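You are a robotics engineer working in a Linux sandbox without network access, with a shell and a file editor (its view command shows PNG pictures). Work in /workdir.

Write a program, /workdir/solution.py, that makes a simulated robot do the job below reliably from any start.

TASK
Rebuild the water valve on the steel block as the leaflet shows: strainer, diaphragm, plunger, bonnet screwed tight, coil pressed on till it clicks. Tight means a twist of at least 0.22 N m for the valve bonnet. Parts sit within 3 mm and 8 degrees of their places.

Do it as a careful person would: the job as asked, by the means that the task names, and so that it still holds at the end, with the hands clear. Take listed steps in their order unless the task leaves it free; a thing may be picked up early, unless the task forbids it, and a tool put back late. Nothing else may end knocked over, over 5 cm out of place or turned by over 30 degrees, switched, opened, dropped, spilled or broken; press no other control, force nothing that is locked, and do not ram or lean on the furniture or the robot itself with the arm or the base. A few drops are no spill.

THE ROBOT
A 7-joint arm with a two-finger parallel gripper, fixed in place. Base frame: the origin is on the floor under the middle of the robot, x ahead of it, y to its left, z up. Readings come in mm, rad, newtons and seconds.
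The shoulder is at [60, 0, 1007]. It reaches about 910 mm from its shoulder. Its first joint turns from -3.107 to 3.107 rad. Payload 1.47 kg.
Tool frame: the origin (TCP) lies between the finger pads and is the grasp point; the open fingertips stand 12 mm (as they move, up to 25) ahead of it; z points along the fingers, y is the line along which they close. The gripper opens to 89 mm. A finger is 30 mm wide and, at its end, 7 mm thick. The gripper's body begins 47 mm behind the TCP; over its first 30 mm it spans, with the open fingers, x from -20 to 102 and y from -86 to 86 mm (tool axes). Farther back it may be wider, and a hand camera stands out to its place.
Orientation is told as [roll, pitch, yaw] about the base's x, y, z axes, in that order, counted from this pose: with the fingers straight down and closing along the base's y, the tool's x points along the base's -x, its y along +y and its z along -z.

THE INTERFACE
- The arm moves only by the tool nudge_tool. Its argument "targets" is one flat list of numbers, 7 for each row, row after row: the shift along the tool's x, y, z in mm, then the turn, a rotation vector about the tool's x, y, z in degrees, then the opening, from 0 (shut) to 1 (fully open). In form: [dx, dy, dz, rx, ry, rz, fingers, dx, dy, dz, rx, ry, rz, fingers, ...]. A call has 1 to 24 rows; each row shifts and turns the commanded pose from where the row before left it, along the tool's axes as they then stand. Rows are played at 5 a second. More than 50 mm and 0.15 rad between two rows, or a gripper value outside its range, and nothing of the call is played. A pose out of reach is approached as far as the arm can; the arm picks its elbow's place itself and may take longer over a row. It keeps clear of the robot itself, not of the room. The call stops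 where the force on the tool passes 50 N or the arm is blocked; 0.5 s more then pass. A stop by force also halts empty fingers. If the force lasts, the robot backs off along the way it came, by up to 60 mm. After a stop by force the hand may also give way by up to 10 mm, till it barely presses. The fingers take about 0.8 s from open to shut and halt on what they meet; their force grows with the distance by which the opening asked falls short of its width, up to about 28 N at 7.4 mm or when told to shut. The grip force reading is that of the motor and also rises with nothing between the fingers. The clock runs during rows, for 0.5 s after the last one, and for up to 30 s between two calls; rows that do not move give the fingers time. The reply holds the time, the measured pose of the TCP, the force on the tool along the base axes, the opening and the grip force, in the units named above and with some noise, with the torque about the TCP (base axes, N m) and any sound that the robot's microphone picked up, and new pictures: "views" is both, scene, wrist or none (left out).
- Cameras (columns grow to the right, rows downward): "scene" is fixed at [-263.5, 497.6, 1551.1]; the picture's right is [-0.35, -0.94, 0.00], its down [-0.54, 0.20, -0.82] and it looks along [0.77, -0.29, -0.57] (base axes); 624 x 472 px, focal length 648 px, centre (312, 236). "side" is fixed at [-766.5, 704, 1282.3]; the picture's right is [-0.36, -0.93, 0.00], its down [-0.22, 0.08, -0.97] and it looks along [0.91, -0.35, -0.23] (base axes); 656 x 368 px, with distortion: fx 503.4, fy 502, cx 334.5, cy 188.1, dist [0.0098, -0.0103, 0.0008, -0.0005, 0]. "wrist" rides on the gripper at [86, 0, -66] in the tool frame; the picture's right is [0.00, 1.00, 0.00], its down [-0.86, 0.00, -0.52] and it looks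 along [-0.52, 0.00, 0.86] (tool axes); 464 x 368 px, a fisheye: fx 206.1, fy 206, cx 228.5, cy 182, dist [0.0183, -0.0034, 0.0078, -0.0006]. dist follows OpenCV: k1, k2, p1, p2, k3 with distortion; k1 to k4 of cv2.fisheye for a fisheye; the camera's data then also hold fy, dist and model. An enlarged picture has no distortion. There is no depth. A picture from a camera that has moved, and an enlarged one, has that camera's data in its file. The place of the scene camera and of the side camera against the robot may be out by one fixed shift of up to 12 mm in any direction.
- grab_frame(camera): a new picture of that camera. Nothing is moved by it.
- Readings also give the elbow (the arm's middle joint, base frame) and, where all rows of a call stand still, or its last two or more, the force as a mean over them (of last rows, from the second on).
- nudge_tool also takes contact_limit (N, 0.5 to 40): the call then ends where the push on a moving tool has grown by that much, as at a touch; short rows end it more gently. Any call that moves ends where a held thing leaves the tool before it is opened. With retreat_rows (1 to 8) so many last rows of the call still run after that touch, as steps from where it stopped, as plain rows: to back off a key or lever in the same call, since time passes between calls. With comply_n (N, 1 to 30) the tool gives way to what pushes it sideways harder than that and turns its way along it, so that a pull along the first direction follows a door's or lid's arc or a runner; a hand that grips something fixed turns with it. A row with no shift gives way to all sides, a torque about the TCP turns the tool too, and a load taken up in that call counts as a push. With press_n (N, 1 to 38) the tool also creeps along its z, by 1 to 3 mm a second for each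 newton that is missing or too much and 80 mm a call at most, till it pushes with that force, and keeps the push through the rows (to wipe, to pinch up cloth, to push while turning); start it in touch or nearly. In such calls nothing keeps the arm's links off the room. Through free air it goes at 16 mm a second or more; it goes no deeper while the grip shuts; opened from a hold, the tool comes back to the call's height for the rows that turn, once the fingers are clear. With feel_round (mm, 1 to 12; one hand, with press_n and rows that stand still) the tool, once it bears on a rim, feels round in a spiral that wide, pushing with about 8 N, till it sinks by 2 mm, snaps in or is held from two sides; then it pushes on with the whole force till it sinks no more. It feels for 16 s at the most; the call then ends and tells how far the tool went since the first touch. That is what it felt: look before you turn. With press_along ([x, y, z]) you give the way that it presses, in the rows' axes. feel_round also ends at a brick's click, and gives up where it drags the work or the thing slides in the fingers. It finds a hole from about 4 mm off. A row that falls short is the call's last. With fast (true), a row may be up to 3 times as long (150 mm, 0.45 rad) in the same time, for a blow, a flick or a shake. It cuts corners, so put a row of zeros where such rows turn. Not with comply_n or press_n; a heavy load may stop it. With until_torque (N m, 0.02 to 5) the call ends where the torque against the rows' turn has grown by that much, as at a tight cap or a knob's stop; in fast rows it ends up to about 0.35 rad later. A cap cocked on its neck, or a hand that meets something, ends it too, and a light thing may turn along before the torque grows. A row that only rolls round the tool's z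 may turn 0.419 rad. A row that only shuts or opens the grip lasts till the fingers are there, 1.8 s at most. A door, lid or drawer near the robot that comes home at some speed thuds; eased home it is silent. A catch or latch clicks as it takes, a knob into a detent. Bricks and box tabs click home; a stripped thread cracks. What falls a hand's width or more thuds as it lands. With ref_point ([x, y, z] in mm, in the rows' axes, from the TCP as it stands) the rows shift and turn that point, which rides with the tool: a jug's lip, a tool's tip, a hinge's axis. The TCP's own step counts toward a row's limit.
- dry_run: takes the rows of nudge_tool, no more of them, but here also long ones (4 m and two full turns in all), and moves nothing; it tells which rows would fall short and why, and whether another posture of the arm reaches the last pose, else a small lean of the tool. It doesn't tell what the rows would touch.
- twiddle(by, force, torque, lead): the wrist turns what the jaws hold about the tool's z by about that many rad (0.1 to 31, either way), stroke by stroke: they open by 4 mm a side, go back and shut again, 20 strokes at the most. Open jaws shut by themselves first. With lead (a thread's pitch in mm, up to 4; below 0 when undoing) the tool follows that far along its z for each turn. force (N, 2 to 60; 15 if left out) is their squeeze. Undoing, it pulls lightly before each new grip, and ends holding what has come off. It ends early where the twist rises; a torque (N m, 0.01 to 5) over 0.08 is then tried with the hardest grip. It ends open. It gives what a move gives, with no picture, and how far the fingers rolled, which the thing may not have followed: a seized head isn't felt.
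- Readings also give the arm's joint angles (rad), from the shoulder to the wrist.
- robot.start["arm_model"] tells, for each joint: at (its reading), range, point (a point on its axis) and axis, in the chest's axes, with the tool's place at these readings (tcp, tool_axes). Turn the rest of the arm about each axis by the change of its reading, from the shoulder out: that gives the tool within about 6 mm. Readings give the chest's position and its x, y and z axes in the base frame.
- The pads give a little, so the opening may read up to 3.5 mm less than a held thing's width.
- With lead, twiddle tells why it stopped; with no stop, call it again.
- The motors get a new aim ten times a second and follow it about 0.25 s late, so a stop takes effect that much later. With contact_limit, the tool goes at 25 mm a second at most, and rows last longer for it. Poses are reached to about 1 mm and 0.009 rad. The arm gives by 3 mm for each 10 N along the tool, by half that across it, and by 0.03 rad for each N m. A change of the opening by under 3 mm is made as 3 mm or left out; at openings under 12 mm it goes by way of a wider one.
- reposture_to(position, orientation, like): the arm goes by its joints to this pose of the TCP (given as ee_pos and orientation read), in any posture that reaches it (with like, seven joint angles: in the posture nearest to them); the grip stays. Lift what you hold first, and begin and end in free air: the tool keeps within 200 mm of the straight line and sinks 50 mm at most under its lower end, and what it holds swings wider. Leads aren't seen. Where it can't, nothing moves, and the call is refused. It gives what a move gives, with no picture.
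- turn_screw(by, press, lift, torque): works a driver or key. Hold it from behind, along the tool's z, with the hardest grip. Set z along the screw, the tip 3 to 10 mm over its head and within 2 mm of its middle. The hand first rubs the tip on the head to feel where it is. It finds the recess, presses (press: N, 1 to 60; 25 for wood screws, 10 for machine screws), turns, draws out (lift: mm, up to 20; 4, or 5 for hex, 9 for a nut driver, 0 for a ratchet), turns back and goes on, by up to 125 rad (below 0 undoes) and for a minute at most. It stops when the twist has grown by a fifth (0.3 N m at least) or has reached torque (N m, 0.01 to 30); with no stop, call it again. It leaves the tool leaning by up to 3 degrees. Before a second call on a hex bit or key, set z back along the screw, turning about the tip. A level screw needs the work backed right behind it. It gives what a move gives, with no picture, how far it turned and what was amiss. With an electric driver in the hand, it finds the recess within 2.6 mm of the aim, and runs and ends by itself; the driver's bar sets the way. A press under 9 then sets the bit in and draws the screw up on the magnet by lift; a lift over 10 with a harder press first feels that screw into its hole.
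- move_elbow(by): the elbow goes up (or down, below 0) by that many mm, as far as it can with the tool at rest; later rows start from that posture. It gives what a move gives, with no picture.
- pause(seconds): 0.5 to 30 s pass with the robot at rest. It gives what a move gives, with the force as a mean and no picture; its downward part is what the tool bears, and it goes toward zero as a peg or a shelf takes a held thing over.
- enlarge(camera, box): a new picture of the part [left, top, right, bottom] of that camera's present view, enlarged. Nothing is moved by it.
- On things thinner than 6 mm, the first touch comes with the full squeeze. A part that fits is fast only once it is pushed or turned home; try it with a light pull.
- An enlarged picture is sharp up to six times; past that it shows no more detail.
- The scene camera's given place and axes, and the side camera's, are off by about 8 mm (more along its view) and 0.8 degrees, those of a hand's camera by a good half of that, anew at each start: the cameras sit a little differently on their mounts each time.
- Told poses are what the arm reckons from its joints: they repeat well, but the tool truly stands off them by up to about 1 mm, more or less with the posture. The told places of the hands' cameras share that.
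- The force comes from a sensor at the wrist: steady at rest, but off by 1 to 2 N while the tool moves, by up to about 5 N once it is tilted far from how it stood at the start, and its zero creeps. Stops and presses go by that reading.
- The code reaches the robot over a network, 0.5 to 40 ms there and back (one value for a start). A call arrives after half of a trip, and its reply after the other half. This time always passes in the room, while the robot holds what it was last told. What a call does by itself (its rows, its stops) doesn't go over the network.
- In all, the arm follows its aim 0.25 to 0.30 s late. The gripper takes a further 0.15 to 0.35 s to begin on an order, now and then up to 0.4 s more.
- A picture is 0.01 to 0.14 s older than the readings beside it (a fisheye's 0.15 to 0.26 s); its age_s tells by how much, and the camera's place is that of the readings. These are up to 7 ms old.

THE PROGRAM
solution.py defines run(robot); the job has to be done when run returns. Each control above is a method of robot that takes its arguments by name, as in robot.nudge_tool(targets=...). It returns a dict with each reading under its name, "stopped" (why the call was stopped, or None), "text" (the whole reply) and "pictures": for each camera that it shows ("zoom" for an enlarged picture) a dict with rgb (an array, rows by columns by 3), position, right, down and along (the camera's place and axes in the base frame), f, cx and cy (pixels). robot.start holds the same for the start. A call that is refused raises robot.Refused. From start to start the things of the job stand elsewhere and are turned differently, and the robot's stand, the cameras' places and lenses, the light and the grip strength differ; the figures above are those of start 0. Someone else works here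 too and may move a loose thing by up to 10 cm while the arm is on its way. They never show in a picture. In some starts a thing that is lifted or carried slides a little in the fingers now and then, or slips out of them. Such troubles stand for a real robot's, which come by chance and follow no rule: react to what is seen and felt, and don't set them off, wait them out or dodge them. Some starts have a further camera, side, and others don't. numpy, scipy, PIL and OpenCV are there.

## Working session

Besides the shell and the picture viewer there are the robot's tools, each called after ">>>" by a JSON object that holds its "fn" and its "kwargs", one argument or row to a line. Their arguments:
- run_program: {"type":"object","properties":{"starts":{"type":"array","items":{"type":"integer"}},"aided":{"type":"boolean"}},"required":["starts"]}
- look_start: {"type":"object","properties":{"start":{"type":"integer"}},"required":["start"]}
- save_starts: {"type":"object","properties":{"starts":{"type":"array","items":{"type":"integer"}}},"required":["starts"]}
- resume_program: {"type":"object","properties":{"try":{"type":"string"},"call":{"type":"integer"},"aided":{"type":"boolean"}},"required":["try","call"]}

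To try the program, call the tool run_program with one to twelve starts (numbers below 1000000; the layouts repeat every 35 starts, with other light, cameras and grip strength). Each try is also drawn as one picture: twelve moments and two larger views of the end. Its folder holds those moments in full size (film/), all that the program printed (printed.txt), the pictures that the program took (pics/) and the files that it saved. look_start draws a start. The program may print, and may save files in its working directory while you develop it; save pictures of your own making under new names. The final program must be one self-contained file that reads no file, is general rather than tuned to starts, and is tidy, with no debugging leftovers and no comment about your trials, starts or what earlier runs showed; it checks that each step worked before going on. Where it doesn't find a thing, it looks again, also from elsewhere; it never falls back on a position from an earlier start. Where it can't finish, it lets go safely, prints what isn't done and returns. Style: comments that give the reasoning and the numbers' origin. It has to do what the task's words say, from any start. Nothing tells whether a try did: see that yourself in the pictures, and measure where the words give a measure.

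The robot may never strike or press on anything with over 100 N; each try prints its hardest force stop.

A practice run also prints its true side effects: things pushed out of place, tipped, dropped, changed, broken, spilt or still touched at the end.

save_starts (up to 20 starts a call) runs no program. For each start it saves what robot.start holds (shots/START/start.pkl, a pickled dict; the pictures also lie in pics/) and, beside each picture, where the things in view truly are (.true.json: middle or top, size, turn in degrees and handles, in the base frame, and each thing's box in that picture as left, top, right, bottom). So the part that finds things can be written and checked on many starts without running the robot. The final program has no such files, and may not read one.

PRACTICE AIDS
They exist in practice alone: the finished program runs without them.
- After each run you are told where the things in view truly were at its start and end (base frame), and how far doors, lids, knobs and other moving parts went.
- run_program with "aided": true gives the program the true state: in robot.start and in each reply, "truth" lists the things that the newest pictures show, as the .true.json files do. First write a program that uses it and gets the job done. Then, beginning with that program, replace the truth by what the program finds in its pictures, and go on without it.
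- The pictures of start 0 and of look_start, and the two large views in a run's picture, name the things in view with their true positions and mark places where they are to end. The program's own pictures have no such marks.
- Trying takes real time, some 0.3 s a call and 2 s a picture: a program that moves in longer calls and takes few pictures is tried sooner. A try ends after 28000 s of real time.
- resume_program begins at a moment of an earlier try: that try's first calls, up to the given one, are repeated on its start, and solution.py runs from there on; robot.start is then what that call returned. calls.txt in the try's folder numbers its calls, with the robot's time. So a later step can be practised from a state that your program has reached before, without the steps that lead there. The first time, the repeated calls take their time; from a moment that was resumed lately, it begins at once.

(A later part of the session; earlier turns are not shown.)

```bash
cd /workdir; ls; wc -l src/*.py dev/tail*.py; cat build.sh; cat src/1_*.py src/2_*.py
```

```text
build.sh
dev
pics
runs
shots
solution.py
src
start0
tab.py
v
  213 src/1_geometry.py
  134 src/2_models.py
  274 src/3_vision.py
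  141 src/4_arm.py
  247 src/5_bench.py
  195 src/6_finder.py
  196 src/7_hands.py
  235 src/8_job.py
   52 dev/tail.py
   34 dev/tail2.py
 1721 total
#!/bin/bash
cd /workdir; python3 - "$@" <<'P'
import glob,sys
fs=sorted(glob.glob('src/[1-9]_*.py'))
if 'dbg' in sys.argv: fs+=['dev/tail.py','dev/tail2.py']
open('solution.py','w').write('\n\n\n'.join(open(f).read().strip('\n') for f in fs)+'\n')
P
python3 -c "import solution" 
"""Rebuilds the water valve: strainer, diaphragm, plunger, bonnet and coil.

Every thing is a small model made of tubes and boxes. It is found by searching
pictures for the model's edges and measured by fitting those edges. The same
models keep the hand and the arm clear of everything that is not being handled.

Lengths are in mm, angles in rad, forces in N. A pose is a 4 x 4 matrix, in the
base frame unless its name says otherwise.
"""
from functools import partial
from itertools import product

import cv2
import numpy as np
from numpy.linalg import inv, norm
from scipy.spatial import cKDTree
from scipy.spatial.transform import Rotation

DEG = np.pi / 180
UP = np.array([0.0, 0.0, 1.0])
FINGERS_DOWN = np.diag([-1.0, 1.0, -1.0])  # the tool's axes at orientation zero


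class GiveUp(Exception):
    """The job cannot be finished; the message says why."""


class Upset(Exception):
    """A step went wrong in a way that a fresh look and another go may mend."""


# ---------------------------------------------------------------- poses

def turn(x=0.0, y=0.0, z=0.0):
    """The pose that turns by the rotation vector (x, y, z)."""
    pose = np.eye(4)
    pose[:3, :3] = cv2.Rodrigues(np.array([x, y, z], float))[0]
    return pose


def shift(x=0.0, y=0.0, z=0.0):
    pose = np.eye(4)
    pose[:3, 3] = x, y, z
    return pose


def pose_of(position, axes=np.eye(3)):
    pose = shift(*position)
    pose[:3, :3] = axes
    return pose


def nudged(six):
    """The pose made of a shift (first three) and a rotation vector (last three)."""
    return shift(*six[:3]) @ turn(*six[3:])


def rotvec(pose):
    return Rotation.from_matrix(pose[:3, :3]).as_rotvec()


def carry(pose, points):
    return points @ pose[:3, :3].T + pose[:3, 3]


def unit(vectors):
    return vectors / np.maximum(norm(vectors, axis=-1, keepdims=True), 1e-9)


def wrap(angle, period=2 * np.pi):
    return (angle + period / 2) % period - period / 2


def heading(vector):
    return np.arctan2(vector[1], vector[0])


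def tilt_of(pose):
    """How far the pose's z axis stands from upright."""
    return np.arccos(np.clip(pose[2, 2], -1, 1))


def circle(count):
    return np.arange(count) * 2 * np.pi / count


def grid(reach, step):
    """Level offsets on a square grid that covers +-reach."""
    ticks = np.arange(-reach + step / 2, reach, step)
    return np.array([(x, y, 0.0) for x in ticks for y in ticks])


# ---------------------------------------------------------------- solids

SKIN = 0.25  # a line of sight that grazes a solid by less than this still passes


def slab_span(start, way, low, high):
    """The stretch of start + t * way that lies between low and high."""
    way = np.where(np.abs(way) < 1e-9, 1e-9, way)
    a, b = (low - start) / way, (high - start) / way
    return np.minimum(a, b), np.maximum(a, b)


class Box:
    def __init__(self, xs, ys, zs):
        self.low, self.high = np.sort(np.array([xs, ys, zs], float), axis=1).T

    def hides(self, points, ways):
        first, last = slab_span(points, ways, self.low + SKIN, self.high - SKIN)
        return np.maximum(first.max(1), 0) < np.minimum(last.min(1), 1)

    def distance(self, points):
        out = np.maximum(self.low - points, points - self.high)
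        return norm(np.maximum(out, 0), axis=-1) + np.minimum(out.max(-1), 0)

    def surface(self, step):
        ticks = [np.linspace(a, b, int((b - a) / step) + 2) for a, b in zip(self.low, self.high)]
        points = np.stack(np.meshgrid(*ticks), -1).reshape(-1, 3)
        return points[self.distance(points) > -1e-6]


class Tube:
    """An upright cylinder about (x, 0), hollow if it has a bore."""

    def __init__(self, radius, zs, bore=0.0, x=0.0):
        self.radius, self.zs, self.bore, self.axis = radius, zs, bore, np.array([x, 0.0])

    def span_within(self, radius, points, ways):
        off, ways = points[:, :2] - self.axis, ways[:, :2]
        square = (ways ** 2).sum(1) + 1e-9
        nearest = -(off * ways).sum(1) / square
        half = np.sqrt(np.maximum(nearest ** 2 - ((off ** 2).sum(1) - radius ** 2) / square, 0))
        return nearest - half, nearest + half

    def hides(self, points, ways):
        first, last = slab_span(points[:, 2], ways[:, 2], self.zs[0] + SKIN, self.zs[1] - SKIN)
        enters, leaves = self.span_within(self.radius - SKIN, points, ways)
        first, last = np.maximum(np.maximum(first, enters), 0), np.minimum(np.minimum(last, leaves), 1)
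        if not self.bore:
            return first < last
        enters, leaves = self.span_within(self.bore + SKIN, points, ways)
        return (first < last) & ((first < enters) | (last > leaves))

    def distance(self, points):
        aside = norm(points[..., :2] - self.axis, axis=-1) - self.radius
        along = np.maximum(self.zs[0] - points[..., 2], points[..., 2] - self.zs[1])
        return np.hypot(np.maximum(aside, 0), np.maximum(along, 0)) + np.minimum(np.maximum(aside, along), 0)

    def surface(self, step):
        heights = np.linspace(*self.zs, int((self.zs[1] - self.zs[0]) / step) + 2)
        return np.vstack([ring(self.radius, z, self.axis[0], step)[:, :3] for z in heights])


# An edge is a table of samples: three columns for a point, three for the edge's direction there.

def ring(radius, z, x=0.0, step=2.0):
    angles = circle(max(16, int(2 * np.pi * radius / step)))
    cos, sin = np.cos(angles), np.sin(angles)
    return np.c_[x + radius * cos, radius * sin, z + 0 * cos, -sin, cos, 0 * cos]


def line(a, b, step=2.0):
    a, b = np.array(a, float), np.array(b, float)
    count = max(2, int(norm(b - a) / step))
    along = (np.arange(count) + 1.0) / (count + 1)  # corners are left out: they have no direction
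    return np.c_[a + along[:, None] * (b - a), np.tile(unit(b - a), (count, 1))]


def rectangle(xs, ys, z, step=2.0):
    corners = [(xs[0], ys[0], z), (xs[1], ys[0], z), (xs[1], ys[1], z), (xs[0], ys[1], z)]
    return np.vstack([line(corners[i - 1], corners[i], step) for i in range(4)])


def box_edges(xs, ys, zs):
    posts = [line((x, y, zs[0]), (x, y, zs[1])) for x in xs for y in ys]
    return np.vstack(posts + [rectangle(xs, ys, z) for z in zs])


class Thing:
    """Solids and their visible edges, in the thing's own frame, and where it is (None: not known)."""

    def __init__(self, name, solids, edges=(), walls=(), pose=None):
        self.name, self.solids, self.walls, self.pose = name, solids, walls, pose
        self.edges = np.vstack([np.zeros((0, 6)), *edges])
        self.squeeze = 1.0  # a soft thing is narrower along its y while it is held

    def hides(self, points, eye, pose=None):
        back = inv(self.pose if pose is None else pose)
        points = carry(back, points)
        ways = carry(back, eye) - points
        return np.any([solid.hides(points, ways) for solid in self.solids], axis=0)

    def distance(self, points):
        points = carry(inv(self.pose), points)
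        return np.min([solid.distance(points) for solid in self.solids], axis=0)

    def outline(self, pose, eye, others=()):
        """The edge samples that show from eye, with the two sides of each round wall."""
        own_eye = carry(inv(pose), eye)
        edges = [self.edges]
        for radius, low, high in self.walls:
            spread = np.arccos(min(1.0, radius / max(norm(own_eye[:2]), 1e-6)))
            for angle in heading(own_eye) + spread, heading(own_eye) - spread:
                x, y = radius * np.cos(angle), radius * np.sin(angle)
                edges.append(line((x, y, low), (x, y, high)))
        edges = np.vstack(edges)
        edges = edges[~self.hides(carry(pose, edges[:, :3]), eye, pose)] * np.tile([1, self.squeeze, 1], 2)
        for other in others:
            edges = edges[~other.hides(carry(pose, edges[:, :3]), eye)]
        return edges


# ---------------------------------------------------------------- the things
# Sizes are the parts' own, measured in close pictures to about 0.2 mm.

INLET_X, CHAMBER_X = -42.0, 20.0
BOARD_SIZE, BOARD_FLOOR, BOARD_RIM = (200.0, 140.0), 8.0, 14.0


def valve_body():
    """Origin under the middle of the steel block, x towards the outlet, the label at -y."""
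    solids = [Box((-85, 85), (-55, 55), (0, 13)), Box((-56, 56), (-28, 28), (13, 15.7)),
              Box((INLET_X, CHAMBER_X), (-10, 10), (15, 36)), Box((CHAMBER_X, 66), (-6, 6), (24, 36)),
              Tube(18, (15, 44), x=CHAMBER_X), Tube(18, (44, 53), 14.3, CHAMBER_X),
              Tube(13, (15, 42), x=INLET_X), Tube(13, (42, 55), 9.5, INLET_X)]
    edges = [rectangle((-85, 85), (-55, 55), 12.8, 6), rectangle((-42, 42), (-48, -34), 14.2, 4),
             rectangle((-55.9, 55.9), (-27.9, 27.9), 15.7, 5),
             ring(18, 53.2, CHAMBER_X), ring(14.3, 52.7, CHAMBER_X), ring(3.9, 44, CHAMBER_X),
             ring(13, 56, INLET_X), ring(9.5, 54.75, INLET_X), ring(5.9, 42.1, INLET_X)]
    return Thing("valve body", solids, edges)


def parts_board():
    xs, ys = [(-side / 2, side / 2) for side in BOARD_SIZE]
    rims = [Box((x, x - 4 * np.sign(x)), ys, (0, BOARD_RIM)) for x in xs]
    rims += [Box(xs, (y, y - 4 * np.sign(y)), (0, BOARD_RIM)) for y in ys]
    return Thing("board", [Box(xs, ys, (0, BOARD_FLOOR))] + rims)


class Part(Thing):
    """A valve part. Its origin is the middle of its base and z is its axis.

    seat     its origin in the body's frame when it has been put in
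    mouth    the height in that frame at which its base can first meet the valve
    grip     from above: (width held, fingertips' height over the base, place on the pads along tool x)
    waists   from the side: (width held, from, to along the axis)
    tips     the angles from upright, in degrees, at which it can also come to rest
    rights   the lean, in degrees, from which it safely rocks upright: well short of its tipping point
    key      the edges that show its turn about z, and repeat the turn after which it looks the same
    give     how far a soft part is squeezed; rigid ones get the full grip
    """

    def __init__(self, name, solids, edges, walls, seat, mouth, grip, waists, tips, rights,
                 colour=None, key=(), repeat=0.0, give=None):
        super().__init__(name, solids, [*edges, *key], walls)
        self.seat, self.mouth, self.grip, self.waists = shift(*seat), mouth, grip, waists
        self.tips, self.rights, self.colour, self.give = tips, rights * DEG, colour, give
        self.key, self.repeat = Thing("key", solids, key), repeat
        self.skin = np.vstack([solid.surface(4.0) for solid in solids])
        self.height = self.skin[:, 2].max()
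        self.size = norm(self.skin - self.height / 2 * UP, axis=1).max()
        self.mirages = []  # places where it seemed to be, but a closer look said no

    def middle(self, pose=None):
        return carry(self.pose if pose is None else pose, self.height / 2 * UP)

    def spins(self, degrees):
        return [turn(z=spin) for spin in np.arange(0, self.repeat or 1e-3, degrees * DEG)]

    def resting(self, pose):
        """The pose moved so that the part's middle is over the origin and it touches the ground there."""
        return shift(*-self.middle(pose)[:2], -carry(pose, self.skin)[:, 2].min()) @ pose

    def stances(self, tip):
        """The ways to rest on level ground with the axis tipped by so many degrees."""
        lying = 0 < tip < 180
        return [self.resting(turn(z=yaw) @ turn(y=tip * DEG) @ spin)
                for yaw in circle(24 if lying else 1) for spin in self.spins(60 if lying else 20)]


def valve_parts():
    """In the leaflet's order. Tab along the body, terminal away from the label: both are yaw 0."""
    tab = (-7.4, 7.4), (-1.95, 1.95), (12.9, 26.4)
    terminal = (-8.9, 8.9), (13, 21.9), (8.1, 23.8)
    pins = [line((x, 22, 18.4), (x, 28, 18.4), 1.5) for x in (-5.4, -4.6, 4.6, 5.4)]
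    strainer = Part(
        "strainer", [Tube(9.1, (0, 12.9)), Box(*tab)],
        [ring(9.1, z) for z in (1.15, 2.8, 10.7, 12.9)], [(9.1, 1, 12.9)],
        seat=(INLET_X, 0, 42), mouth=56, grip=(3.9, 16.5, 5), waists=[(18.2, 1, 12.9)], tips=(90,), rights=24,
        colour="blue", key=[box_edges(*tab)], repeat=np.pi)
    diaphragm = Part(
        "diaphragm", [Tube(14, (0, 3.2)), Tube(8, (3, 12.5)), Tube(8, (12.5, 19.5), 5.6)],
        [ring(14, 3), ring(8, 4.1), ring(8, 20.1), ring(5.55, 18.9)], [(8, 4.1, 20)],
        seat=(CHAMBER_X, 0, 44), mouth=54, grip=(16, 12.5, 4), waists=[(16, 4, 20), (28, 0, 3.2)],
        tips=(110, 180), rights=48, colour="black", give=2.5)
    plunger = Part(
        "plunger", [Tube(5, (0, 26.8)), Tube(3.8, (26, 28))],
        [ring(5, z, step=1.5) for z in (0.8, 12.8, 14.4, 26.8)] + [ring(3.8, 28, step=1.5)], [(5, 1, 26.8)],
        seat=(CHAMBER_X, 0, 57), mouth=64, grip=(10, 13, 5), waists=[(10, 1, 26.8)], tips=(90,), rights=10)
    bonnet = Part(
        "bonnet", [Tube(22.7, (0, 19), 19), Tube(22.7, (12, 19)), Tube(13, (19, 23)), Tube(7.5, (23, 54.5)),
                   Tube(5.9, (54, 56))],
        [ring(23, 0.3), ring(23, 19.1), ring(13, 23.1), ring(13, 20.1), ring(7.5, 23.1), ring(7.5, 54.5),
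         ring(5.9, 56)], [(23, 0.5, 19), (7.5, 23, 54.5)],
        seat=(CHAMBER_X, 0, 51), mouth=86, grip=(46, 8, 0), waists=[(15, 24, 54.5)], tips=(90, 113), rights=20)
    coil = Part(
        "coil", [Tube(16, (0, 27.2), 8), Box(*terminal)],
        [ring(16, z) for z in (2.85, 25.15, 27.15)] + [ring(8, 28), ring(8, 0)], [(16, 1, 27)],
        seat=(CHAMBER_X, 0, 67.8), mouth=100, grip=(32, 9, 0), waists=[(32, 1, 27)], tips=(90, 180), rights=28,
        colour="red", key=[box_edges(*terminal), *pins], repeat=2 * np.pi)
    return [strainer, diaphragm, plunger, bonnet, coil]


FULL_OPENING = 88.7
PAD_HALF = 15.0
CAMERA_AT = np.array([86.0, 0.0, -66.0])


def fingertip(opening):
    """How far the tips stand ahead of the TCP: 55 mm links carry them, 12 mm open and 25 mm shut."""
    return np.sqrt(55 ** 2 - (opening / 2 - 8.9) ** 2) - 30


def finger_boxes(opening):
    """Each finger's pad, its backing, and the link that rises outward from it."""
    boxes, tip = [], fingertip(opening)
    for side in -1, 1:
        for half, inner, outer, front, back in ((PAD_HALF, 0, 7, 0, 40), (8, 7, 13.5, 9, 50),
                                                (14, 0, 22, 40, 75), (6, 20, 36, 48, 95), (6, 36, 51, 57, 100)):
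            ys = side * (opening / 2 + inner), side * (opening / 2 + outer)
            boxes.append(Box((-half, half), ys, (tip - back, tip - front)))
    return boxes


# The gripper's body and flange, the box on its back, the camera and the camera's strut.
HAND_BOXES = [Box((-26, 26), (-52, 52), (-85, -47)), Box((-38, 38), (-53, 53), (-200, -85)),
              Box((-56, -30), (-17, 17), (-120, -83)), Box((74, 108), (-13, 13), (-99, -66)),
              Box((38, 76), (-7, 7), (-128, -90))]
HAND_SKIN = np.vstack([box.surface(22.0) for box in HAND_BOXES])


def hand_skin(opening):
    return np.vstack([HAND_SKIN] + [box.surface(7.0 if i % 5 < 2 else 14.0)
                                    for i, box in enumerate(finger_boxes(opening))])
```

```bash
cd /workdir; cat src/3_*.py
```

```text
# ---------------------------------------------------------------- pictures

EDGE_BINS = 8


class View:
    """A picture with its camera.

    mend is the hand camera's mounting error, shared by all its views and filled in by the
    calibration; fingers are what stood in the way when the picture was taken.
    """

    def __init__(self, picture, mend=np.eye(4), fingers=None):
        self.rgb, self.mend, self.fingers = picture["rgb"], mend, [fingers] if fingers else []
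        u, _, vt = np.linalg.svd(np.array([picture["right"], picture["down"], picture["along"]], float).T)
        self.told = pose_of(picture["position"], u @ vt)
        self.focal = np.array([picture["f"], picture.get("fy", picture["f"])])
        self.centre = np.array([picture["cx"], picture["cy"]]) - 0.5  # told from the pixel's corner
        self.fisheye = np.array(picture["dist"]) if picture.get("model") == "fisheye" else None
        self.size = np.array(self.rgb.shape[1::-1])
        smooth = cv2.GaussianBlur(self.rgb.astype(np.float32), (0, 0), 0.8)
        self.slopes = [cv2.Sobel(smooth, -1, dx, 1 - dx, scale=1 / 8) for dx in (1, 0)]
        self.steepness = np.sqrt((self.slopes[0] ** 2 + self.slopes[1] ** 2).sum(2))
        self.grain = max(float(np.percentile(self.steepness, 35)), 0.6)  # most of a picture is blank

    @property
    def camera(self):
        return self.told @ self.mend

    @property
    def eye(self):
        return self.camera[:3, 3]

    def bend(self, angle):
        return 1 + np.polyval(np.r_[self.fisheye[::-1], 0], angle ** 2)

    def project(self, points, camera=None):
        seen = carry(inv(self.camera if camera is None else camera), points)
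        if self.fisheye is None:
            return seen[..., :2] / np.maximum(seen[..., 2:], 1.0) * self.focal + self.centre
        aside = norm(seen[..., :2], axis=-1, keepdims=True) + 1e-9
        angle = np.arctan2(aside, seen[..., 2:])
        return seen[..., :2] / aside * angle * self.bend(angle) * self.focal + self.centre

    def rays(self, pixels):
        flat = (np.asarray(pixels, float) - self.centre) / self.focal
        aside = norm(flat, axis=-1, keepdims=True) + 1e-9
        angle = np.arctan(aside) if self.fisheye is None else aside / self.bend(aside / self.bend(aside))
        return np.concatenate([flat / aside * np.sin(angle), np.cos(angle)], -1) @ self.camera[:3, :3].T

    def on_level(self, pixels, height):
        rays = self.rays(pixels)
        return self.eye + rays * (height - self.eye[2]) / np.minimum(rays[..., 2:], -0.05)

    def inside(self, pixels, margin=3):
        return ((pixels >= margin) & (pixels < self.size - 1 - margin)).all(-1)

    def scale(self, point):
        """Pixels to the mm around a point."""
        pixels = self.project(np.array([point, point + self.camera[:3, 0]]))
        return norm(pixels[1] - pixels[0])

    def traced(self, thing, pose, others=()):
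        """A thing's visible edge points (own frame), their pixels, and the edges' normals there."""
        edges = thing.outline(pose, self.eye, [*others, *self.fingers])
        pixels = self.project(carry(pose, edges[:, :3]))
        along = unit(self.project(carry(pose, edges[:, :3] + 0.1 * edges[:, 3:])) - pixels)
        return edges[:, :3], pixels, along[:, ::-1] * (1, -1)

    def slope(self, pixels, ways):
        """The colour's steepness at rows of pixels, each row along its own way."""
        pixels = pixels.astype(np.float32)
        gx, gy = [cv2.remap(s, pixels, None, cv2.INTER_CUBIC) for s in self.slopes]
        return norm(gx * ways[:, None, :1] + gy * ways[:, None, 1:], axis=2)

    def edge_maps(self, slack):
        """For each of EDGE_BINS directions: how well an edge of it shows within slack pixels, 0 to 1.

        Part of the mean over all directions is taken off, or clutter would match everything.
        """
        strength = np.minimum(self.steepness / (8 * self.grain), 1) * (self.steepness > 2.5 * self.grain)
        kernel = cv2.getStructuringElement(cv2.MORPH_ELLIPSE, (2 * int(slack) + 1,) * 2)
        maps = []
        for angle in circle(EDGE_BINS) / 2:
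            share = norm(self.slopes[0] * np.cos(angle) + self.slopes[1] * np.sin(angle), axis=2)
            share /= self.steepness + 1e-6
            maps.append(cv2.dilate((strength * share ** 8).astype(np.float32), kernel))
        maps = np.array([cv2.GaussianBlur(m, (0, 0), 0.3 + slack / 3) for m in maps])
        return maps - 0.5 * maps.mean(0)

    def colour(self, name):
        """Where the picture has this colour, once its bright greys (the table) are made white."""
        rgb = cv2.GaussianBlur(self.rgb.astype(np.float32), (0, 0), 0.7) + 4
        light = rgb.mean(2)
        greys = (np.ptp(rgb, axis=2) < 0.3 * light) & (light > 30)
        bright = greys & (light >= np.percentile(light[greys], 70)) if greys.any() else light > 0
        r, g, b = np.moveaxis(rgb / np.median(rgb[bright], axis=0), 2, 0)
        return {"wood": (b < 0.68 * r) & (g > 0.5 * r) & (g < 0.88 * r) & (b < 0.9 * g) & (r > 0.2),
                "red": (g < 0.48 * r) & (b < 0.52 * r) & (r > 0.2),
                "blue": (r < 0.55 * b) & (g < 0.85 * b) & (b > 0.25),
                "black": np.maximum(np.maximum(r, g), b) < 0.33,
                "white": np.minimum(np.minimum(r, g), b) > 0.6}[name]


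def search(view, thing, stances, cells, reach, step, others=(), plane=np.eye(3)):
    """Tries a thing at every grid point within reach of each cell, in each stance.

    The grid is level, or spanned by the first two rows of plane. Returns (score, pose) for the
    best try of each cell, the best first. What shows of the thing is worked out once a cell,
    as it hardly changes within one.
    """
    if not len(cells):
        return []
    maps = view.edge_maps(max(1.0, 0.6 * step * view.scale(np.mean(cells, axis=0))))
    offsets, found = grid(reach, step) @ plane, []
    for cell in cells:
        tries = []
        for stance in stances:
            pose = shift(*cell) @ stance
            points, _, normals = view.traced(thing, pose, others)
            if len(points) < 20:
                continue
            some = np.linspace(0, len(points) - 1, min(len(points), 90)).astype(int)
            bins = np.round(np.arctan2(normals[some, 1], normals[some, 0]) * EDGE_BINS / np.pi).astype(int)
            pixels = view.project(carry(pose, points[some]) + offsets[:, None])
            u, v = np.moveaxis(np.clip(np.round(pixels), 0, view.size - 1).astype(int), 2, 0)
            scores = (maps[bins % EDGE_BINS, v, u] * view.inside(pixels)).mean(1)
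            tries.append((scores.max(), shift(*offsets[scores.argmax()]) @ pose))
        found += sorted(tries, key=lambda entry: -entry[0])[:1]
    return sorted(found, key=lambda entry: -entry[0])


class Match:
    """The picture's edges that lie nearest to a thing's, within reach pixels."""

    def __init__(self, view, thing, pose, reach, others=()):
        points, pixels, normals = view.traced(thing, pose, others)
        shown = view.inside(pixels)
        self.view, self.points, self.pixels, self.normals = view, points[shown], pixels[shown], normals[shown]
        self.sought = self.normals
        if not shown.any():
            return
        steps = np.arange(-np.ceil(reach) - 0.5, np.ceil(reach) + 0.6, 0.5)
        probes = self.pixels[:, None] + self.normals[:, None] * steps[:, None]
        across, along = view.slope(probes, self.normals), view.slope(probes, self.normals[:, ::-1] * (1, -1))
        here = across[:, 1:-1]
        peaks = (here > across[:, :-2]) & (here >= across[:, 2:])
        peaks &= (here > 2.5 * view.grain) & (here > 1.8 * along[:, 1:-1])
        worth = peaks * np.sqrt(here) * np.exp(-(steps[1:-1] / reach) ** 2)
        rows, best = np.arange(len(worth)), worth.argmax(1) + 1
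        before, top, after = (across[rows, best + k] for k in (-1, 0, 1))
        offsets = steps[best] + 0.25 * (before - after) / np.minimum(before - 2 * top + after, -1e-6)
        hit = worth.max(1) > 0
        self.pixels = (self.pixels + self.normals * offsets[:, None])[hit]
        self.points, self.normals = self.points[hit], self.normals[hit]

    def misses(self, pose, camera_change=np.eye(4)):
        pixels = self.view.project(carry(pose, self.points), self.view.camera @ camera_change)
        return ((pixels - self.pixels) * self.normals).sum(1)


def adjust(misses, doubt, start, noise):
    """Robust least squares for a few unknowns, each expected within its doubt of zero."""
    values = np.array(start, float)
    for _ in range(4):
        now = misses(values)
        slopes = np.array([misses(values + 1e-3 * d) - now for d in np.diag(doubt)]).T * 1e3
        # Neighbouring edge samples err together, so four of them count as one.
        weights = 0.25 / (noise ** 2 + now ** 2)
        normal = slopes.T @ (slopes * weights[:, None]) + np.eye(len(values))
        values -= doubt * np.linalg.solve(normal, slopes.T @ (weights * now) + values / doubt)
    return values


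def fit(views, thing, guess, doubt, reach, others=(), about=None):
    """Fits a thing's edges, which lie within reach mm of the guess.

    doubt tells how far the guess may be out along and round the axes of the frame `about`
    (the thing's own if left out). Returns the pose and the share of its edges that show there.
    """
    about = guess if about is None else about
    doubt, inner = np.maximum(doubt, 1e-4), inv(about) @ guess
    scales = [view.scale(guess[:3, 3]) for view in views]

    def posed(six):
        return about @ nudged(six) @ inner

    six = np.zeros(6)
    for mm in *np.geomspace(reach, 0.35, 5), 0.35:
        reaches = [max(1.5, mm * scale) for scale in scales]
        matches = [Match(view, thing, posed(six), px, others) for view, px in zip(views, reaches)]
        if sum(len(match.points) for match in matches) < 12:
            return guess, 0.0
        six = adjust(lambda v: np.concatenate([m.misses(posed(v)) for m in matches]), doubt, six,
                     max(0.5, np.mean(reaches) / 3))
    # The share is that of the direction in which it is lowest: one long straight edge proves nothing.
    found = np.vstack([m.normals[np.abs(m.misses(posed(six))) < max(0.8, 0.3 * scale)]
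                       for m, scale in zip(matches, scales)])
    sought = np.vstack([match.sought for match in matches])
    shares = np.linalg.eigvals(np.linalg.solve(sought.T @ sought + 2 * np.eye(2), found.T @ found))
    return posed(six), shares.real.min()


def find_board(view, height=None):
    """The board's pose from its wooden outline, or None. Its known size tells its height if that is not given."""
    wood = cv2.morphologyEx(view.colour("wood").astype(np.uint8), cv2.MORPH_OPEN, np.ones((2, 2)))
    wood = cv2.morphologyEx(wood, cv2.MORPH_CLOSE, np.ones((3, 3)))
    best, least = None, 0.15
    for contour in cv2.findContours(wood, cv2.RETR_EXTERNAL, cv2.CHAIN_APPROX_NONE)[0]:
        pixels = contour[:, 0].astype(float)
        if cv2.contourArea(contour) < 600 or not view.inside(pixels, 1).all():
            continue
        level = view.eye[2] - 500 if height is None else height + BOARD_RIM - 3
        outline = view.on_level(pixels, level)[:, :2].astype(np.float32)
        middle, sides, angle = cv2.minAreaRect(outline)
        ratios = np.sort(sides)[::-1] / BOARD_SIZE
        top = np.r_[middle, level]
        if height is None:
            top, ratios = view.eye + (top - view.eye) / ratios.mean(), ratios / ratios.mean()
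        # A wrong shape, ragged corners and a hollow outline all count against a patch.
        area = sides[0] * sides[1]
        fault = np.abs(ratios - 1).max() + 0.6 * (1 - cv2.contourArea(cv2.convexHull(outline)) / area)
        fault += 0.2 * (1 - cv2.contourArea(outline) / area)
        if fault < least:
            yaw = (angle + 90 * (sides[0] < sides[1])) * DEG
            best, least = shift(*top - (BOARD_RIM - 3) * UP) @ turn(z=yaw), fault
    return best


def stereo_points(first, second):
    """Corners that show in two views, placed where their rays meet."""
    a, b = (cv2.cvtColor(view.rgb, cv2.COLOR_RGB2GRAY) for view in (first, second))
    here = cv2.goodFeaturesToTrack(a, 1200, 0.01, 3)
    if here is None:
        return np.zeros((0, 3))
    there = cv2.calcOpticalFlowPyrLK(a, b, here, None, winSize=(11, 11), maxLevel=3)[0]
    back = cv2.calcOpticalFlowPyrLK(b, a, there, None, winSize=(11, 11), maxLevel=3)[0]
    steady = norm(back - here, axis=2)[:, 0] < 0.3
    u, v = first.rays(here[steady, 0]), second.rays(there[steady, 0])
    base, square = second.eye - first.eye, np.cross(u, v)
    depth = (np.cross(base, v) * square).sum(1) / np.maximum((square ** 2).sum(1), 1e-9)
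    points = first.eye + u * depth[:, None]
    meet = norm(second.project(points) - there[steady, 0], axis=1) < 0.7
    free = ~np.any([f.hides(points, view.eye) for view in (first, second) for f in view.fingers], axis=0)
    return points[meet & free & (depth > 80) & (depth < 800)]


def leaning_sheet(points, table, eye):
    """The leaflet as a thick slab behind the plane that most of the raised corners share, or None."""
    random, best = np.random.default_rng(0), np.zeros(len(points), bool)
    for _ in range(300 * (len(points) >= 25)):
        a, b, c = points[random.choice(len(points), 3, replace=False)]
        normal = unit(np.cross(b - a, c - a))
        near = np.abs((points - a) @ normal) < 5
        if 0.15 < abs(normal[2]) < 0.8 and near.sum() > best.sum():
            best = near
    if best.sum() < 25:
        return None
    middle = points[best].mean(0)
    normal = np.linalg.svd(points[best] - middle, full_matrices=False)[2][2]
    normal *= np.sign(normal[2])
    level = unit(np.cross(UP, normal))
    slope = np.cross(normal, level)
    pose = pose_of(middle - slope * (middle[2] - table) / slope[2], np.c_[level, slope, normal])
    along = carry(inv(pose), points[best])[:, 0]
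    along = along[np.abs(along - np.median(along)) < 400]
    # It is an A3 sheet whose print ends within 20 mm of its edges. An end close to the camera was
    # seen whole; at a far end the rest of the 420 mm may be hidden. 130 mm behind it take in its stand.
    ends = np.array([along.min(), along.max()])
    seen = np.abs(ends - carry(inv(pose), eye)[0]) < 150
    ends += np.where(seen & ~seen[::-1], 20, max(20, 400 - np.ptp(ends))) * (-1, 1)
    return Thing("leaflet", [Box(ends, (0, 310), (-130, 3))], pose=pose)
```

```bash
cd /workdir; cat src/4_*.py src/5_*.py
```

```text
# ---------------------------------------------------------------- the arm

class Joints:
    """The arm's own model, to know beforehand where its joints and links would go."""

    def __init__(self, start):
        model = start["arm_model"]
        self.chest = pose_of(start["chest position"], np.array(start["chest axes"], float).T)
        self.at, self.limits = np.array(model["at"]), np.array(model["range"])
        self.points, self.axes = np.array(model["point"], float), unit(np.array(model["axis"], float))
        self.tool = pose_of(model["tcp"], np.array(model["tool_axes"], float).T)
        self.shoulder = carry(self.chest, self.points[0])
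        self.span = norm(self.points[3] - self.points[1]) + norm(self.points[5] - self.points[3])

    def forward(self, angles):
        pose, points, axes = self.chest, [], []
        for point, axis, change in zip(self.points, self.axes, angles - self.at):
            points.append(carry(pose, point))
            axes.append(pose[:3, :3] @ axis)
            step = turn(*axis * change)
            step[:3, 3] = point - step[:3, :3] @ point
            pose = pose @ step
        return pose @ self.tool, np.array(points), np.array(axes)

    def solve(self, angles, goal):
        """The angles and joint places that give this pose with the least change, or None.

        Straight, the arm is neither exact nor stiff, so the last 3 mm of its span stay unused.
        """
        for _ in range(25):
            tool, points, axes = self.forward(angles)
            # A turn counts as the way that it makes at 250 mm, the hand's length.
            error = np.r_[goal[:3, 3] - tool[:3, 3], 250 * cv2.Rodrigues(goal[:3, :3] @ tool[:3, :3].T)[0][:, 0]]
            if norm(error) < 1:
                return (angles, points) if norm(points[5] - points[1]) < self.span - 3 else None
            slopes = np.c_[np.cross(axes, tool[:3, 3] - points), 250 * axes].T
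            change = slopes.T @ np.linalg.solve(slopes @ slopes.T + 25 * np.eye(6), error)
            angles = angles + change * min(1, 0.5 / np.abs(change).max())
        return None

    def allowed(self, angles):
        return (np.abs(angles - self.limits.mean(1)) < np.ptp(self.limits, axis=1) / 2 - 0.15).all()


def split(pose):
    """A tool pose as its yaw and the tilt (a rotation vector) that follows the yaw."""
    x, y, z, w = Rotation.from_matrix(pose[:3, :3] @ FINGERS_DOWN).as_quat()
    yaw = 2 * np.arctan2(z, w)
    return yaw, rotvec(turn(z=-yaw) @ pose @ pose_of((0, 0, 0), FINGERS_DOWN))


def tool_pose(position, yaw, tilt=(0, 0, 0)):
    return shift(*position) @ turn(z=yaw) @ turn(*tilt) @ pose_of((0, 0, 0), FINGERS_DOWN)


def between(start, goal, step=35.0, swing=0.14, long_way=False):
    """Poses along the straight line to the goal, at most step mm and swing rad apart."""
    (yaw, tilt), (last_yaw, last_tilt) = split(start), split(goal)
    way, spin = goal[:3, 3] - start[:3, 3], wrap(last_yaw - yaw)
    spin -= 2 * np.pi * np.sign(spin) * long_way
    count = int(max(norm(way) / step, np.hypot(spin, 1.5 * norm(last_tilt - tilt)) / swing * 1.05)) + 1
    return [tool_pose(start[:3, 3] + t * way, yaw + t * spin, tilt + t * (last_tilt - tilt))
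            for t in np.arange(1, count + 1) / count]


class Arm:
    """The robot's controls in terms of poses."""

    def __init__(self, robot):
        self.robot, self.joints = robot, Joints(robot.start)
        self.mend, self.heard = np.eye(4), ""
        self.read(robot.start)
        self.lens = View(robot.start["pictures"]["wrist"])
        self.mount = inv(self.tool) @ self.lens.told
        self.aim, self.opening = self.tool, min(self.width, FULL_OPENING)

    def read(self, reply):
        axes = Rotation.from_euler("xyz", reply["orientation"]).as_matrix() @ FINGERS_DOWN
        self.tool, self.angles = pose_of(reply["ee_pos"], axes), np.array(reply["joint angles"])
        self.width, self.torque = reply["width"], np.array(reply["ft_torque"])
        self.heard += str(reply.get("heard") or "")
        return reply["stopped"]

    def play(self, poses, **limits):
        """Goes through the poses. Returns why the arm stopped early, or None."""
        for first in range(0, len(poses), 24):
            rows = []
            for pose in poses[first:first + 24]:
                # The robot rounds each row's shift to 0.1 mm; what that leaves out goes into the next row.
                step = inv(self.aim) @ pose
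                shifts, turns = np.round(step[:3, 3], 1), np.round(rotvec(step) / DEG, 2)
                self.aim = self.aim @ nudged([*shifts, *turns * DEG])
                rows += [*shifts, *turns, self.opening / FULL_OPENING]
            stopped = self.read(self.robot.nudge_tool(targets=[float(x) for x in rows], **limits))
            if stopped:
                self.aim = self.tool
                return stopped
        return None

    def move(self, poses):
        """A move through free air that ends at rest, so that readings and pictures agree."""
        stopped = self.play(poses + poses[-1:] * 2)
        if stopped:
            raise Upset(f"the move was stopped ({stopped})")
        # Rows count from the robot's own aim. Beyond its usual error, that aim is not where ours is.
        gap = inv(self.aim) @ self.tool
        if norm(gap[:3, 3]) > 1.5 or norm(rotvec(gap)) > 0.012:
            self.aim = self.tool

    def feel(self, *goals, force, step=2.0):
        """Creeps through the goals till the push has grown by force. Returns whether it did."""
        poses = [pose for a, b in zip((self.aim, *goals), goals) for pose in between(a, b, step)]
        stopped = self.play(poses, contact_limit=force)
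        if stopped and "as much as was asked" not in stopped:
            raise Upset(f"the move was stopped ({stopped})")
        return bool(stopped)

    def corrected(self, goal):
        """The aim that brings the tool, as it now stands off its aim, to the goal."""
        return shift(*self.aim[:3, 3] - self.tool[:3, 3]) @ goal

    def set_opening(self, opening):
        self.opening = float(np.clip(opening, 0, FULL_OPENING))
        self.play([self.aim])

    def view(self, picture):
        return View(picture, self.mend, Thing("fingers", finger_boxes(self.width) + HAND_BOXES[:1], pose=self.tool))

    def look(self):
        return self.view(self.robot.grab_frame(camera="wrist")["pictures"]["wrist"])

    def zoom(self, point, radius):
        """An enlarged picture of what lies within radius of the point."""
        camera = self.tool @ self.mount @ self.mend
        middle = self.lens.project(np.asarray(point), camera)
        half = np.clip(self.lens.focal[0] * radius / norm(point - camera[:3, 3]), 24, 125)
        middle = np.clip(middle, half, self.lens.size - half)
        box = [int(x) for x in (*middle - half, *middle + half)]
        return self.view(self.robot.enlarge(camera="wrist", box=box)["pictures"]["zoom"])


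# ---------------------------------------------------------------- the bench

OVERVIEW = 335.0  # TCP over the table at which the fingertips clear a standing A3 leaflet
SURE = 0.55  # share of its edges that must show for a thing to count as seen


def lean_out(shoulder, point, angle):
    """The turn that points a downward tool away from the robot by angle: it gains reach."""
    return turn(*np.cross(unit((point - shoulder) * (1, 1, 0)), UP) * angle)


class Bench:
    """What stands where, how it is found, and how the hand gets about without touching it."""

    def __init__(self, robot):
        self.robot, self.arm = robot, Arm(robot)
        self.body, self.board, self.parts = valve_body(), parts_board(), valve_parts()
        self.table = self.leaflet = self.clutter = self.last_survey = self.lost_at = None
        self.fitted = []  # the parts that sit in the valve
        # The part in the fingers, and its pose in the tool's frame: now, and when it was gripped or last slid.
        self.held = self.in_hand = self.as_gripped = None

    # Getting about

    def things(self, *but):
        everything = [self.body, self.board, self.leaflet, *self.parts]
        return [thing for thing in everything if thing and thing.pose is not None and thing not in but]

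    def distance(self, points, *but):
        """From each point to the nearest thing; what is held does not count."""
        gaps = [points[..., 2] - self.table] + [thing.distance(points) for thing in self.things(self.held, *but)]
        if self.clutter is not None:
            gaps.append(self.clutter.query(points, distance_upper_bound=150)[0] - 25)
        return np.min(gaps, axis=0)

    def clearance(self, poses, opening, *but, load=np.zeros((0, 3))):
        """The hand's least distance from everything at each pose, with a load given in the tool's frame."""
        skin = np.vstack([hand_skin(opening), load])
        return self.distance(np.array([carry(pose, skin) for pose in poses]), *but).min(1)

    def links_clear(self, places):
        """Forearm and wrist are 70 mm thick at most, counted from the line through their joints."""
        forearm = places[3] + np.linspace(0, 1, 8)[:, None] * (places[5] - places[3])
        return self.distance(forearm).min() > 70 and self.distance(places[6:]).min() > 50

    def reachable(self, pose, angles=None):
        """The joint angles at a pose if the arm can hold it, whichever way the wrist rolls there."""
        solved = self.arm.joints.solve(self.arm.angles if angles is None else angles, pose)
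        if solved is None:
            return None
        angles = np.r_[solved[0][:6], wrap(solved[0][6])]
        return angles if self.arm.joints.allowed(angles) and self.links_clear(solved[1]) else None

    def drawn_in(self, pose):
        """The pose, brought nearer to the robot as far as it must be to be reached."""
        inward = unit((self.arm.joints.shoulder - pose[:3, 3]) * (1, 1, 0))
        for mm in range(0, 200, 15):
            if self.arm.joints.solve(self.arm.angles, shift(*inward * mm) @ pose):
                return shift(*inward * (mm + 10 * (mm > 0))) @ pose
        return pose

    def passable(self, poses):
        angles, joints = self.arm.angles, self.arm.joints
        free = False  # the arm may start close to a joint's end, but must not go back there
        for pose in poses:
            solved = joints.solve(angles, pose)
            if solved is None or not self.links_clear(solved[1]) or free and not joints.allowed(solved[0]):
                return False
            angles, free = solved[0], joints.allowed(solved[0])
        return free

    def route(self, goal):
        """The legs of the lowest clear way to the goal, or None."""
        start, opening = self.arm.aim, self.arm.width
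        load = carry(self.in_hand, self.held.skin) if self.held else np.zeros((0, 3))
        here, there = self.clearance([start, goal], opening, load=load)
        if there < 2 or self.reachable(goal) is None:
            return None
        margin, top = min(15, here - 1, there - 1), max(start[2, 3], goal[2, 3])
        for height in None, top, top + 30, top + 70, top + 130, self.table + OVERVIEW:
            stops = [start, start, goal, goal]
            if height is not None:
                stops[1:3] = [self.drawn_in(shift(z=max(height - pose[2, 3], 0)) @ pose) for pose in (start, goal)]
            for long_way in False, True:
                legs = [between(stops[i], stops[i + 1], long_way=long_way and i == 1) for i in range(3)
                        if i == 1 or not np.allclose(stops[i], stops[i + 1])]
                fine = [between(stops[i], stops[i + 1], 12, 0.1, long_way and i == 1) for i in range(3)]
                if self.passable(sum(legs, [])):
                    if self.clearance(sum(fine, []), opening, load=load).min() > margin:
                        return legs
                    break
        return None

    def travel(self, goal):
        """Goes to the goal. Returns False, unmoved, if there is no clear way."""
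        legs = self.route(goal)
        for leg in legs or []:
            self.arm.move(leg)
        return legs is not None

    def viewpoint(self, point, distance, roll, lean=0.0):
        """A tool pose that shows the point clear of the fingers. roll is about the last joint's angle."""
        shoulder = self.arm.joints.shoulder
        pose = lean_out(shoulder, point, lean) @ tool_pose((0, 0, 0), heading(point - shoulder) - np.pi - roll)
        # The picture is free from 20 degrees behind the tool's z to the fingers at 40: aim at the middle.
        seen = CAMERA_AT + distance * np.array([-np.sin(10 * DEG), 0, np.cos(10 * DEG)])
        return self.drawn_in(shift(*point - carry(pose, seen)) @ pose)

    def rolls(self):
        """Rolls of the wrist to look with: the present one first, then ever more different ones."""
        now = np.clip(self.arm.angles[6], -2.5, 2.5)
        return [now] + sorted(np.linspace(-2.4, 2.4, 5), key=lambda roll: abs(abs(roll - now) - 1.8))

    # Finding the board, the block and the leaflet

    def locate_board(self):
        """From the start's pictures, else from a sweep of the hand round the robot."""
        arm, pictures = self.arm, self.robot.start["pictures"]
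        views = [View(pictures[name]) for name in ("wrist", "scene", "side") if name in pictures]
        shoulder = arm.joints.shoulder
        first = heading(arm.tool[:3, 3] - shoulder)
        height = max(arm.tool[2, 3], shoulder[2]) + 90
        for swing in 0, 0.5, 1.0, 0.4, -0.2, -0.7, -1.2, None:
            for view in views:
                self.board.pose = find_board(view)
                if self.board.pose is not None and norm(self.board.pose[:3, 3] - shoulder) < 1000:
                    self.table = self.board.pose[2, 3]
                    return
            if swing is not None:
                arm.move(between(arm.aim, shift(z=height - arm.aim[2, 3]) @ arm.aim))
                place = np.r_[carry(turn(z=first + swing), np.array([420, 0, 0]))[:2] + shoulder[:2], height]
                roll = np.clip(arm.angles[6], -1.8, 1.8)
                arm.move(between(arm.aim, tool_pose(place, first + swing - np.pi - roll)))
                views = [arm.look(), View(self.robot.grab_frame(camera="scene")["pictures"]["scene"])]
        raise GiveUp("the parts board is nowhere to be seen")

    def overview(self, point):
        """Two stereo pairs, facing opposite ways, from high over the point."""
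        arm, pairs = self.arm, []
        rise = self.table + OVERVIEW - arm.aim[2, 3]
        if rise > 0 and self.leaflet is None:
            arm.move(between(arm.aim, self.drawn_in(shift(z=rise) @ arm.aim)))
        for roll in sorted((-np.pi / 2, np.pi / 2), key=lambda r: abs(r - arm.angles[6])):
            pose = self.viewpoint(np.r_[point[:2], self.table], 400, roll)
            if self.travel(self.drawn_in(shift(z=self.table + OVERVIEW - pose[2, 3]) @ pose)):
                first = arm.look()
                inward = unit((arm.joints.shoulder - arm.aim[:3, 3]) * (1, 1, 0))
                arm.move(between(arm.aim, shift(*35 * inward) @ arm.aim))
                pairs.append((first, arm.look()))
        return pairs

    def map_obstacles(self, pairs):
        """Whatever stands taller than the valve's own things is to be kept clear of."""
        points = np.vstack([np.zeros((0, 3))] + [stereo_points(*pair) for pair in pairs])
        points = points[(points[:, 2] > self.table + 20) & (points[:, 2] < self.table + OVERVIEW - 60)]
        for thing in self.body, self.board:
            if thing.pose is not None:
                points = points[(thing.distance(points) > 25) & (norm((points - thing.pose[:3, 3])[:, :2], axis=1) > 90)]
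        self.leaflet = leaning_sheet(points, self.table, self.board.pose[:3, 3])
        points = points[points[:, 2] > self.table + 75]
        if self.leaflet:
            points = points[self.leaflet.distance(points) > 15]
        if len(points):  # a lone point is a mismatch
            points = points[cKDTree(points).query_ball_point(points, 25, return_length=True) > 4]
        self.clutter = cKDTree(points) if len(points) else None

    def find_body(self, views):
        """Searches the table for the steel block. Returns whether it was found."""
        stances, found = [turn(z=yaw) for yaw in circle(48)[:24]], []
        for view in views:
            cells = np.r_[view.eye[:2], self.table] + grid(490, 140)
            cells = cells[view.inside(view.project(cells), 20) & (norm(cells - self.arm.joints.shoulder, axis=1) < 950)]
            for _, guess in search(view, self.body, stances, cells, 70, 7)[:3]:
                for flip in 0, np.pi:  # the block alone looks the same both ways round
                    found.append(fit([view], self.body, guess @ turn(z=flip), [8, 8, 12, .01, .01, .08], 8))
        for guess, _ in sorted(found, key=lambda entry: -entry[1])[:4]:
            height = self.arm.tool[2, 3] + 66 - guess[2, 3]
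            self.body.pose = None
            if self.travel(self.viewpoint(guess[:3, 3], height, self.rolls()[0])):
                view = self.arm.zoom(guess[:3, 3], 130)
                pose, share = max((self.refit_body(view, guess @ turn(z=flip)) for flip in (0, np.pi)),
                                  key=lambda entry: entry[1])
                if share > SURE:
                    self.body.pose = shift(*pose[:3, 3]) @ turn(z=heading(pose[:3, 0]))
                    return True
        return False

    def refit_body(self, view, guess):
        """The body's pose in one view, from a guess that may be some 20 mm out."""
        stances = [pose_of((0, 0, dz), guess[:3, :3]) @ turn(z=yaw) for dz in (-12, 0, 12) for yaw in (-.04, 0, .04)]
        others = self.things(self.body, self.board)
        for _, guess in search(view, self.body, stances, [guess[:3, 3]], 27, 3, others):
            return fit([view], self.body, guess, [8, 8, 8, .012, .012, .05], 4, others)
        return guess, 0.0

    def calibrate(self):
        """Finds how the camera really sits on the hand: the block must be in one place from all sides.

        Rolling the wrist shows the camera's place across the tool, leaning it the place along it.
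        """
        arm, body, matches = self.arm, self.body, []
        middle = carry(body.pose, np.array([-10, 0, 40]))
        side = np.sign(arm.angles[6]) or 1
        for roll, lean, distance in ((2.3, 0, 210), (1.5, 28, 170), (0.5, 0, 160), (-0.5, 28, 170),
                                     (-1.4, 14, 200), (-2.3, 0, 165)):
            if self.travel(self.viewpoint(middle, distance, side * roll, lean * DEG)):
                view = arm.zoom(middle, 80)
                pose, share = self.refit_body(view, body.pose)
                if share > SURE:
                    matches.append(Match(view, body, pose, 1.5))
        if len(matches) < 4:
            raise Upset("too few good views of the block")

        def misses(values):
            return np.concatenate([m.misses(body.pose @ nudged(values[:6]), nudged(values[6:])) for m in matches])

        # The block lies flat on the table; the mount is good to some 5 mm and half a degree.
        doubt, values = np.array([20, 20, 20, 1e-4, 1e-4, .05, 8, 8, 8, .015, .015, .015]), np.zeros(12)
        for noise in 40, 10, 3, 2:
            values = adjust(misses, doubt, values, noise)
        body.pose = body.pose @ nudged(values[:6])
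        arm.mend[:] = arm.mend @ nudged(values[6:])
        self.table = self.board.pose[2, 3] = body.pose[2, 3]

    def get_bearings(self):
        self.arm.set_opening(FULL_OPENING)
        self.locate_board()
        pairs = []
        for offset in (0, 0), (0, 200), (150, 0), (0, -200), (-150, 0):
            fresh = self.overview(self.board.pose[:2, 3] + offset)
            pairs += fresh
            for first, _ in fresh:  # seen from straight above, the board tells the table's height better
                pose = find_board(first)
                if pose is not None and norm(pose[:2, 3] - self.board.pose[:2, 3]) < 150:
                    self.board.pose, self.table = pose, pose[2, 3]
            self.map_obstacles(pairs)
            if self.find_body([first for first, _ in fresh]):
                try:
                    self.calibrate()
                except Upset as trouble:
                    print(f"{trouble}; looking again")
                    continue
                self.map_obstacles(pairs)
                return
        raise GiveUp("the valve on its steel block is nowhere to be seen")
```

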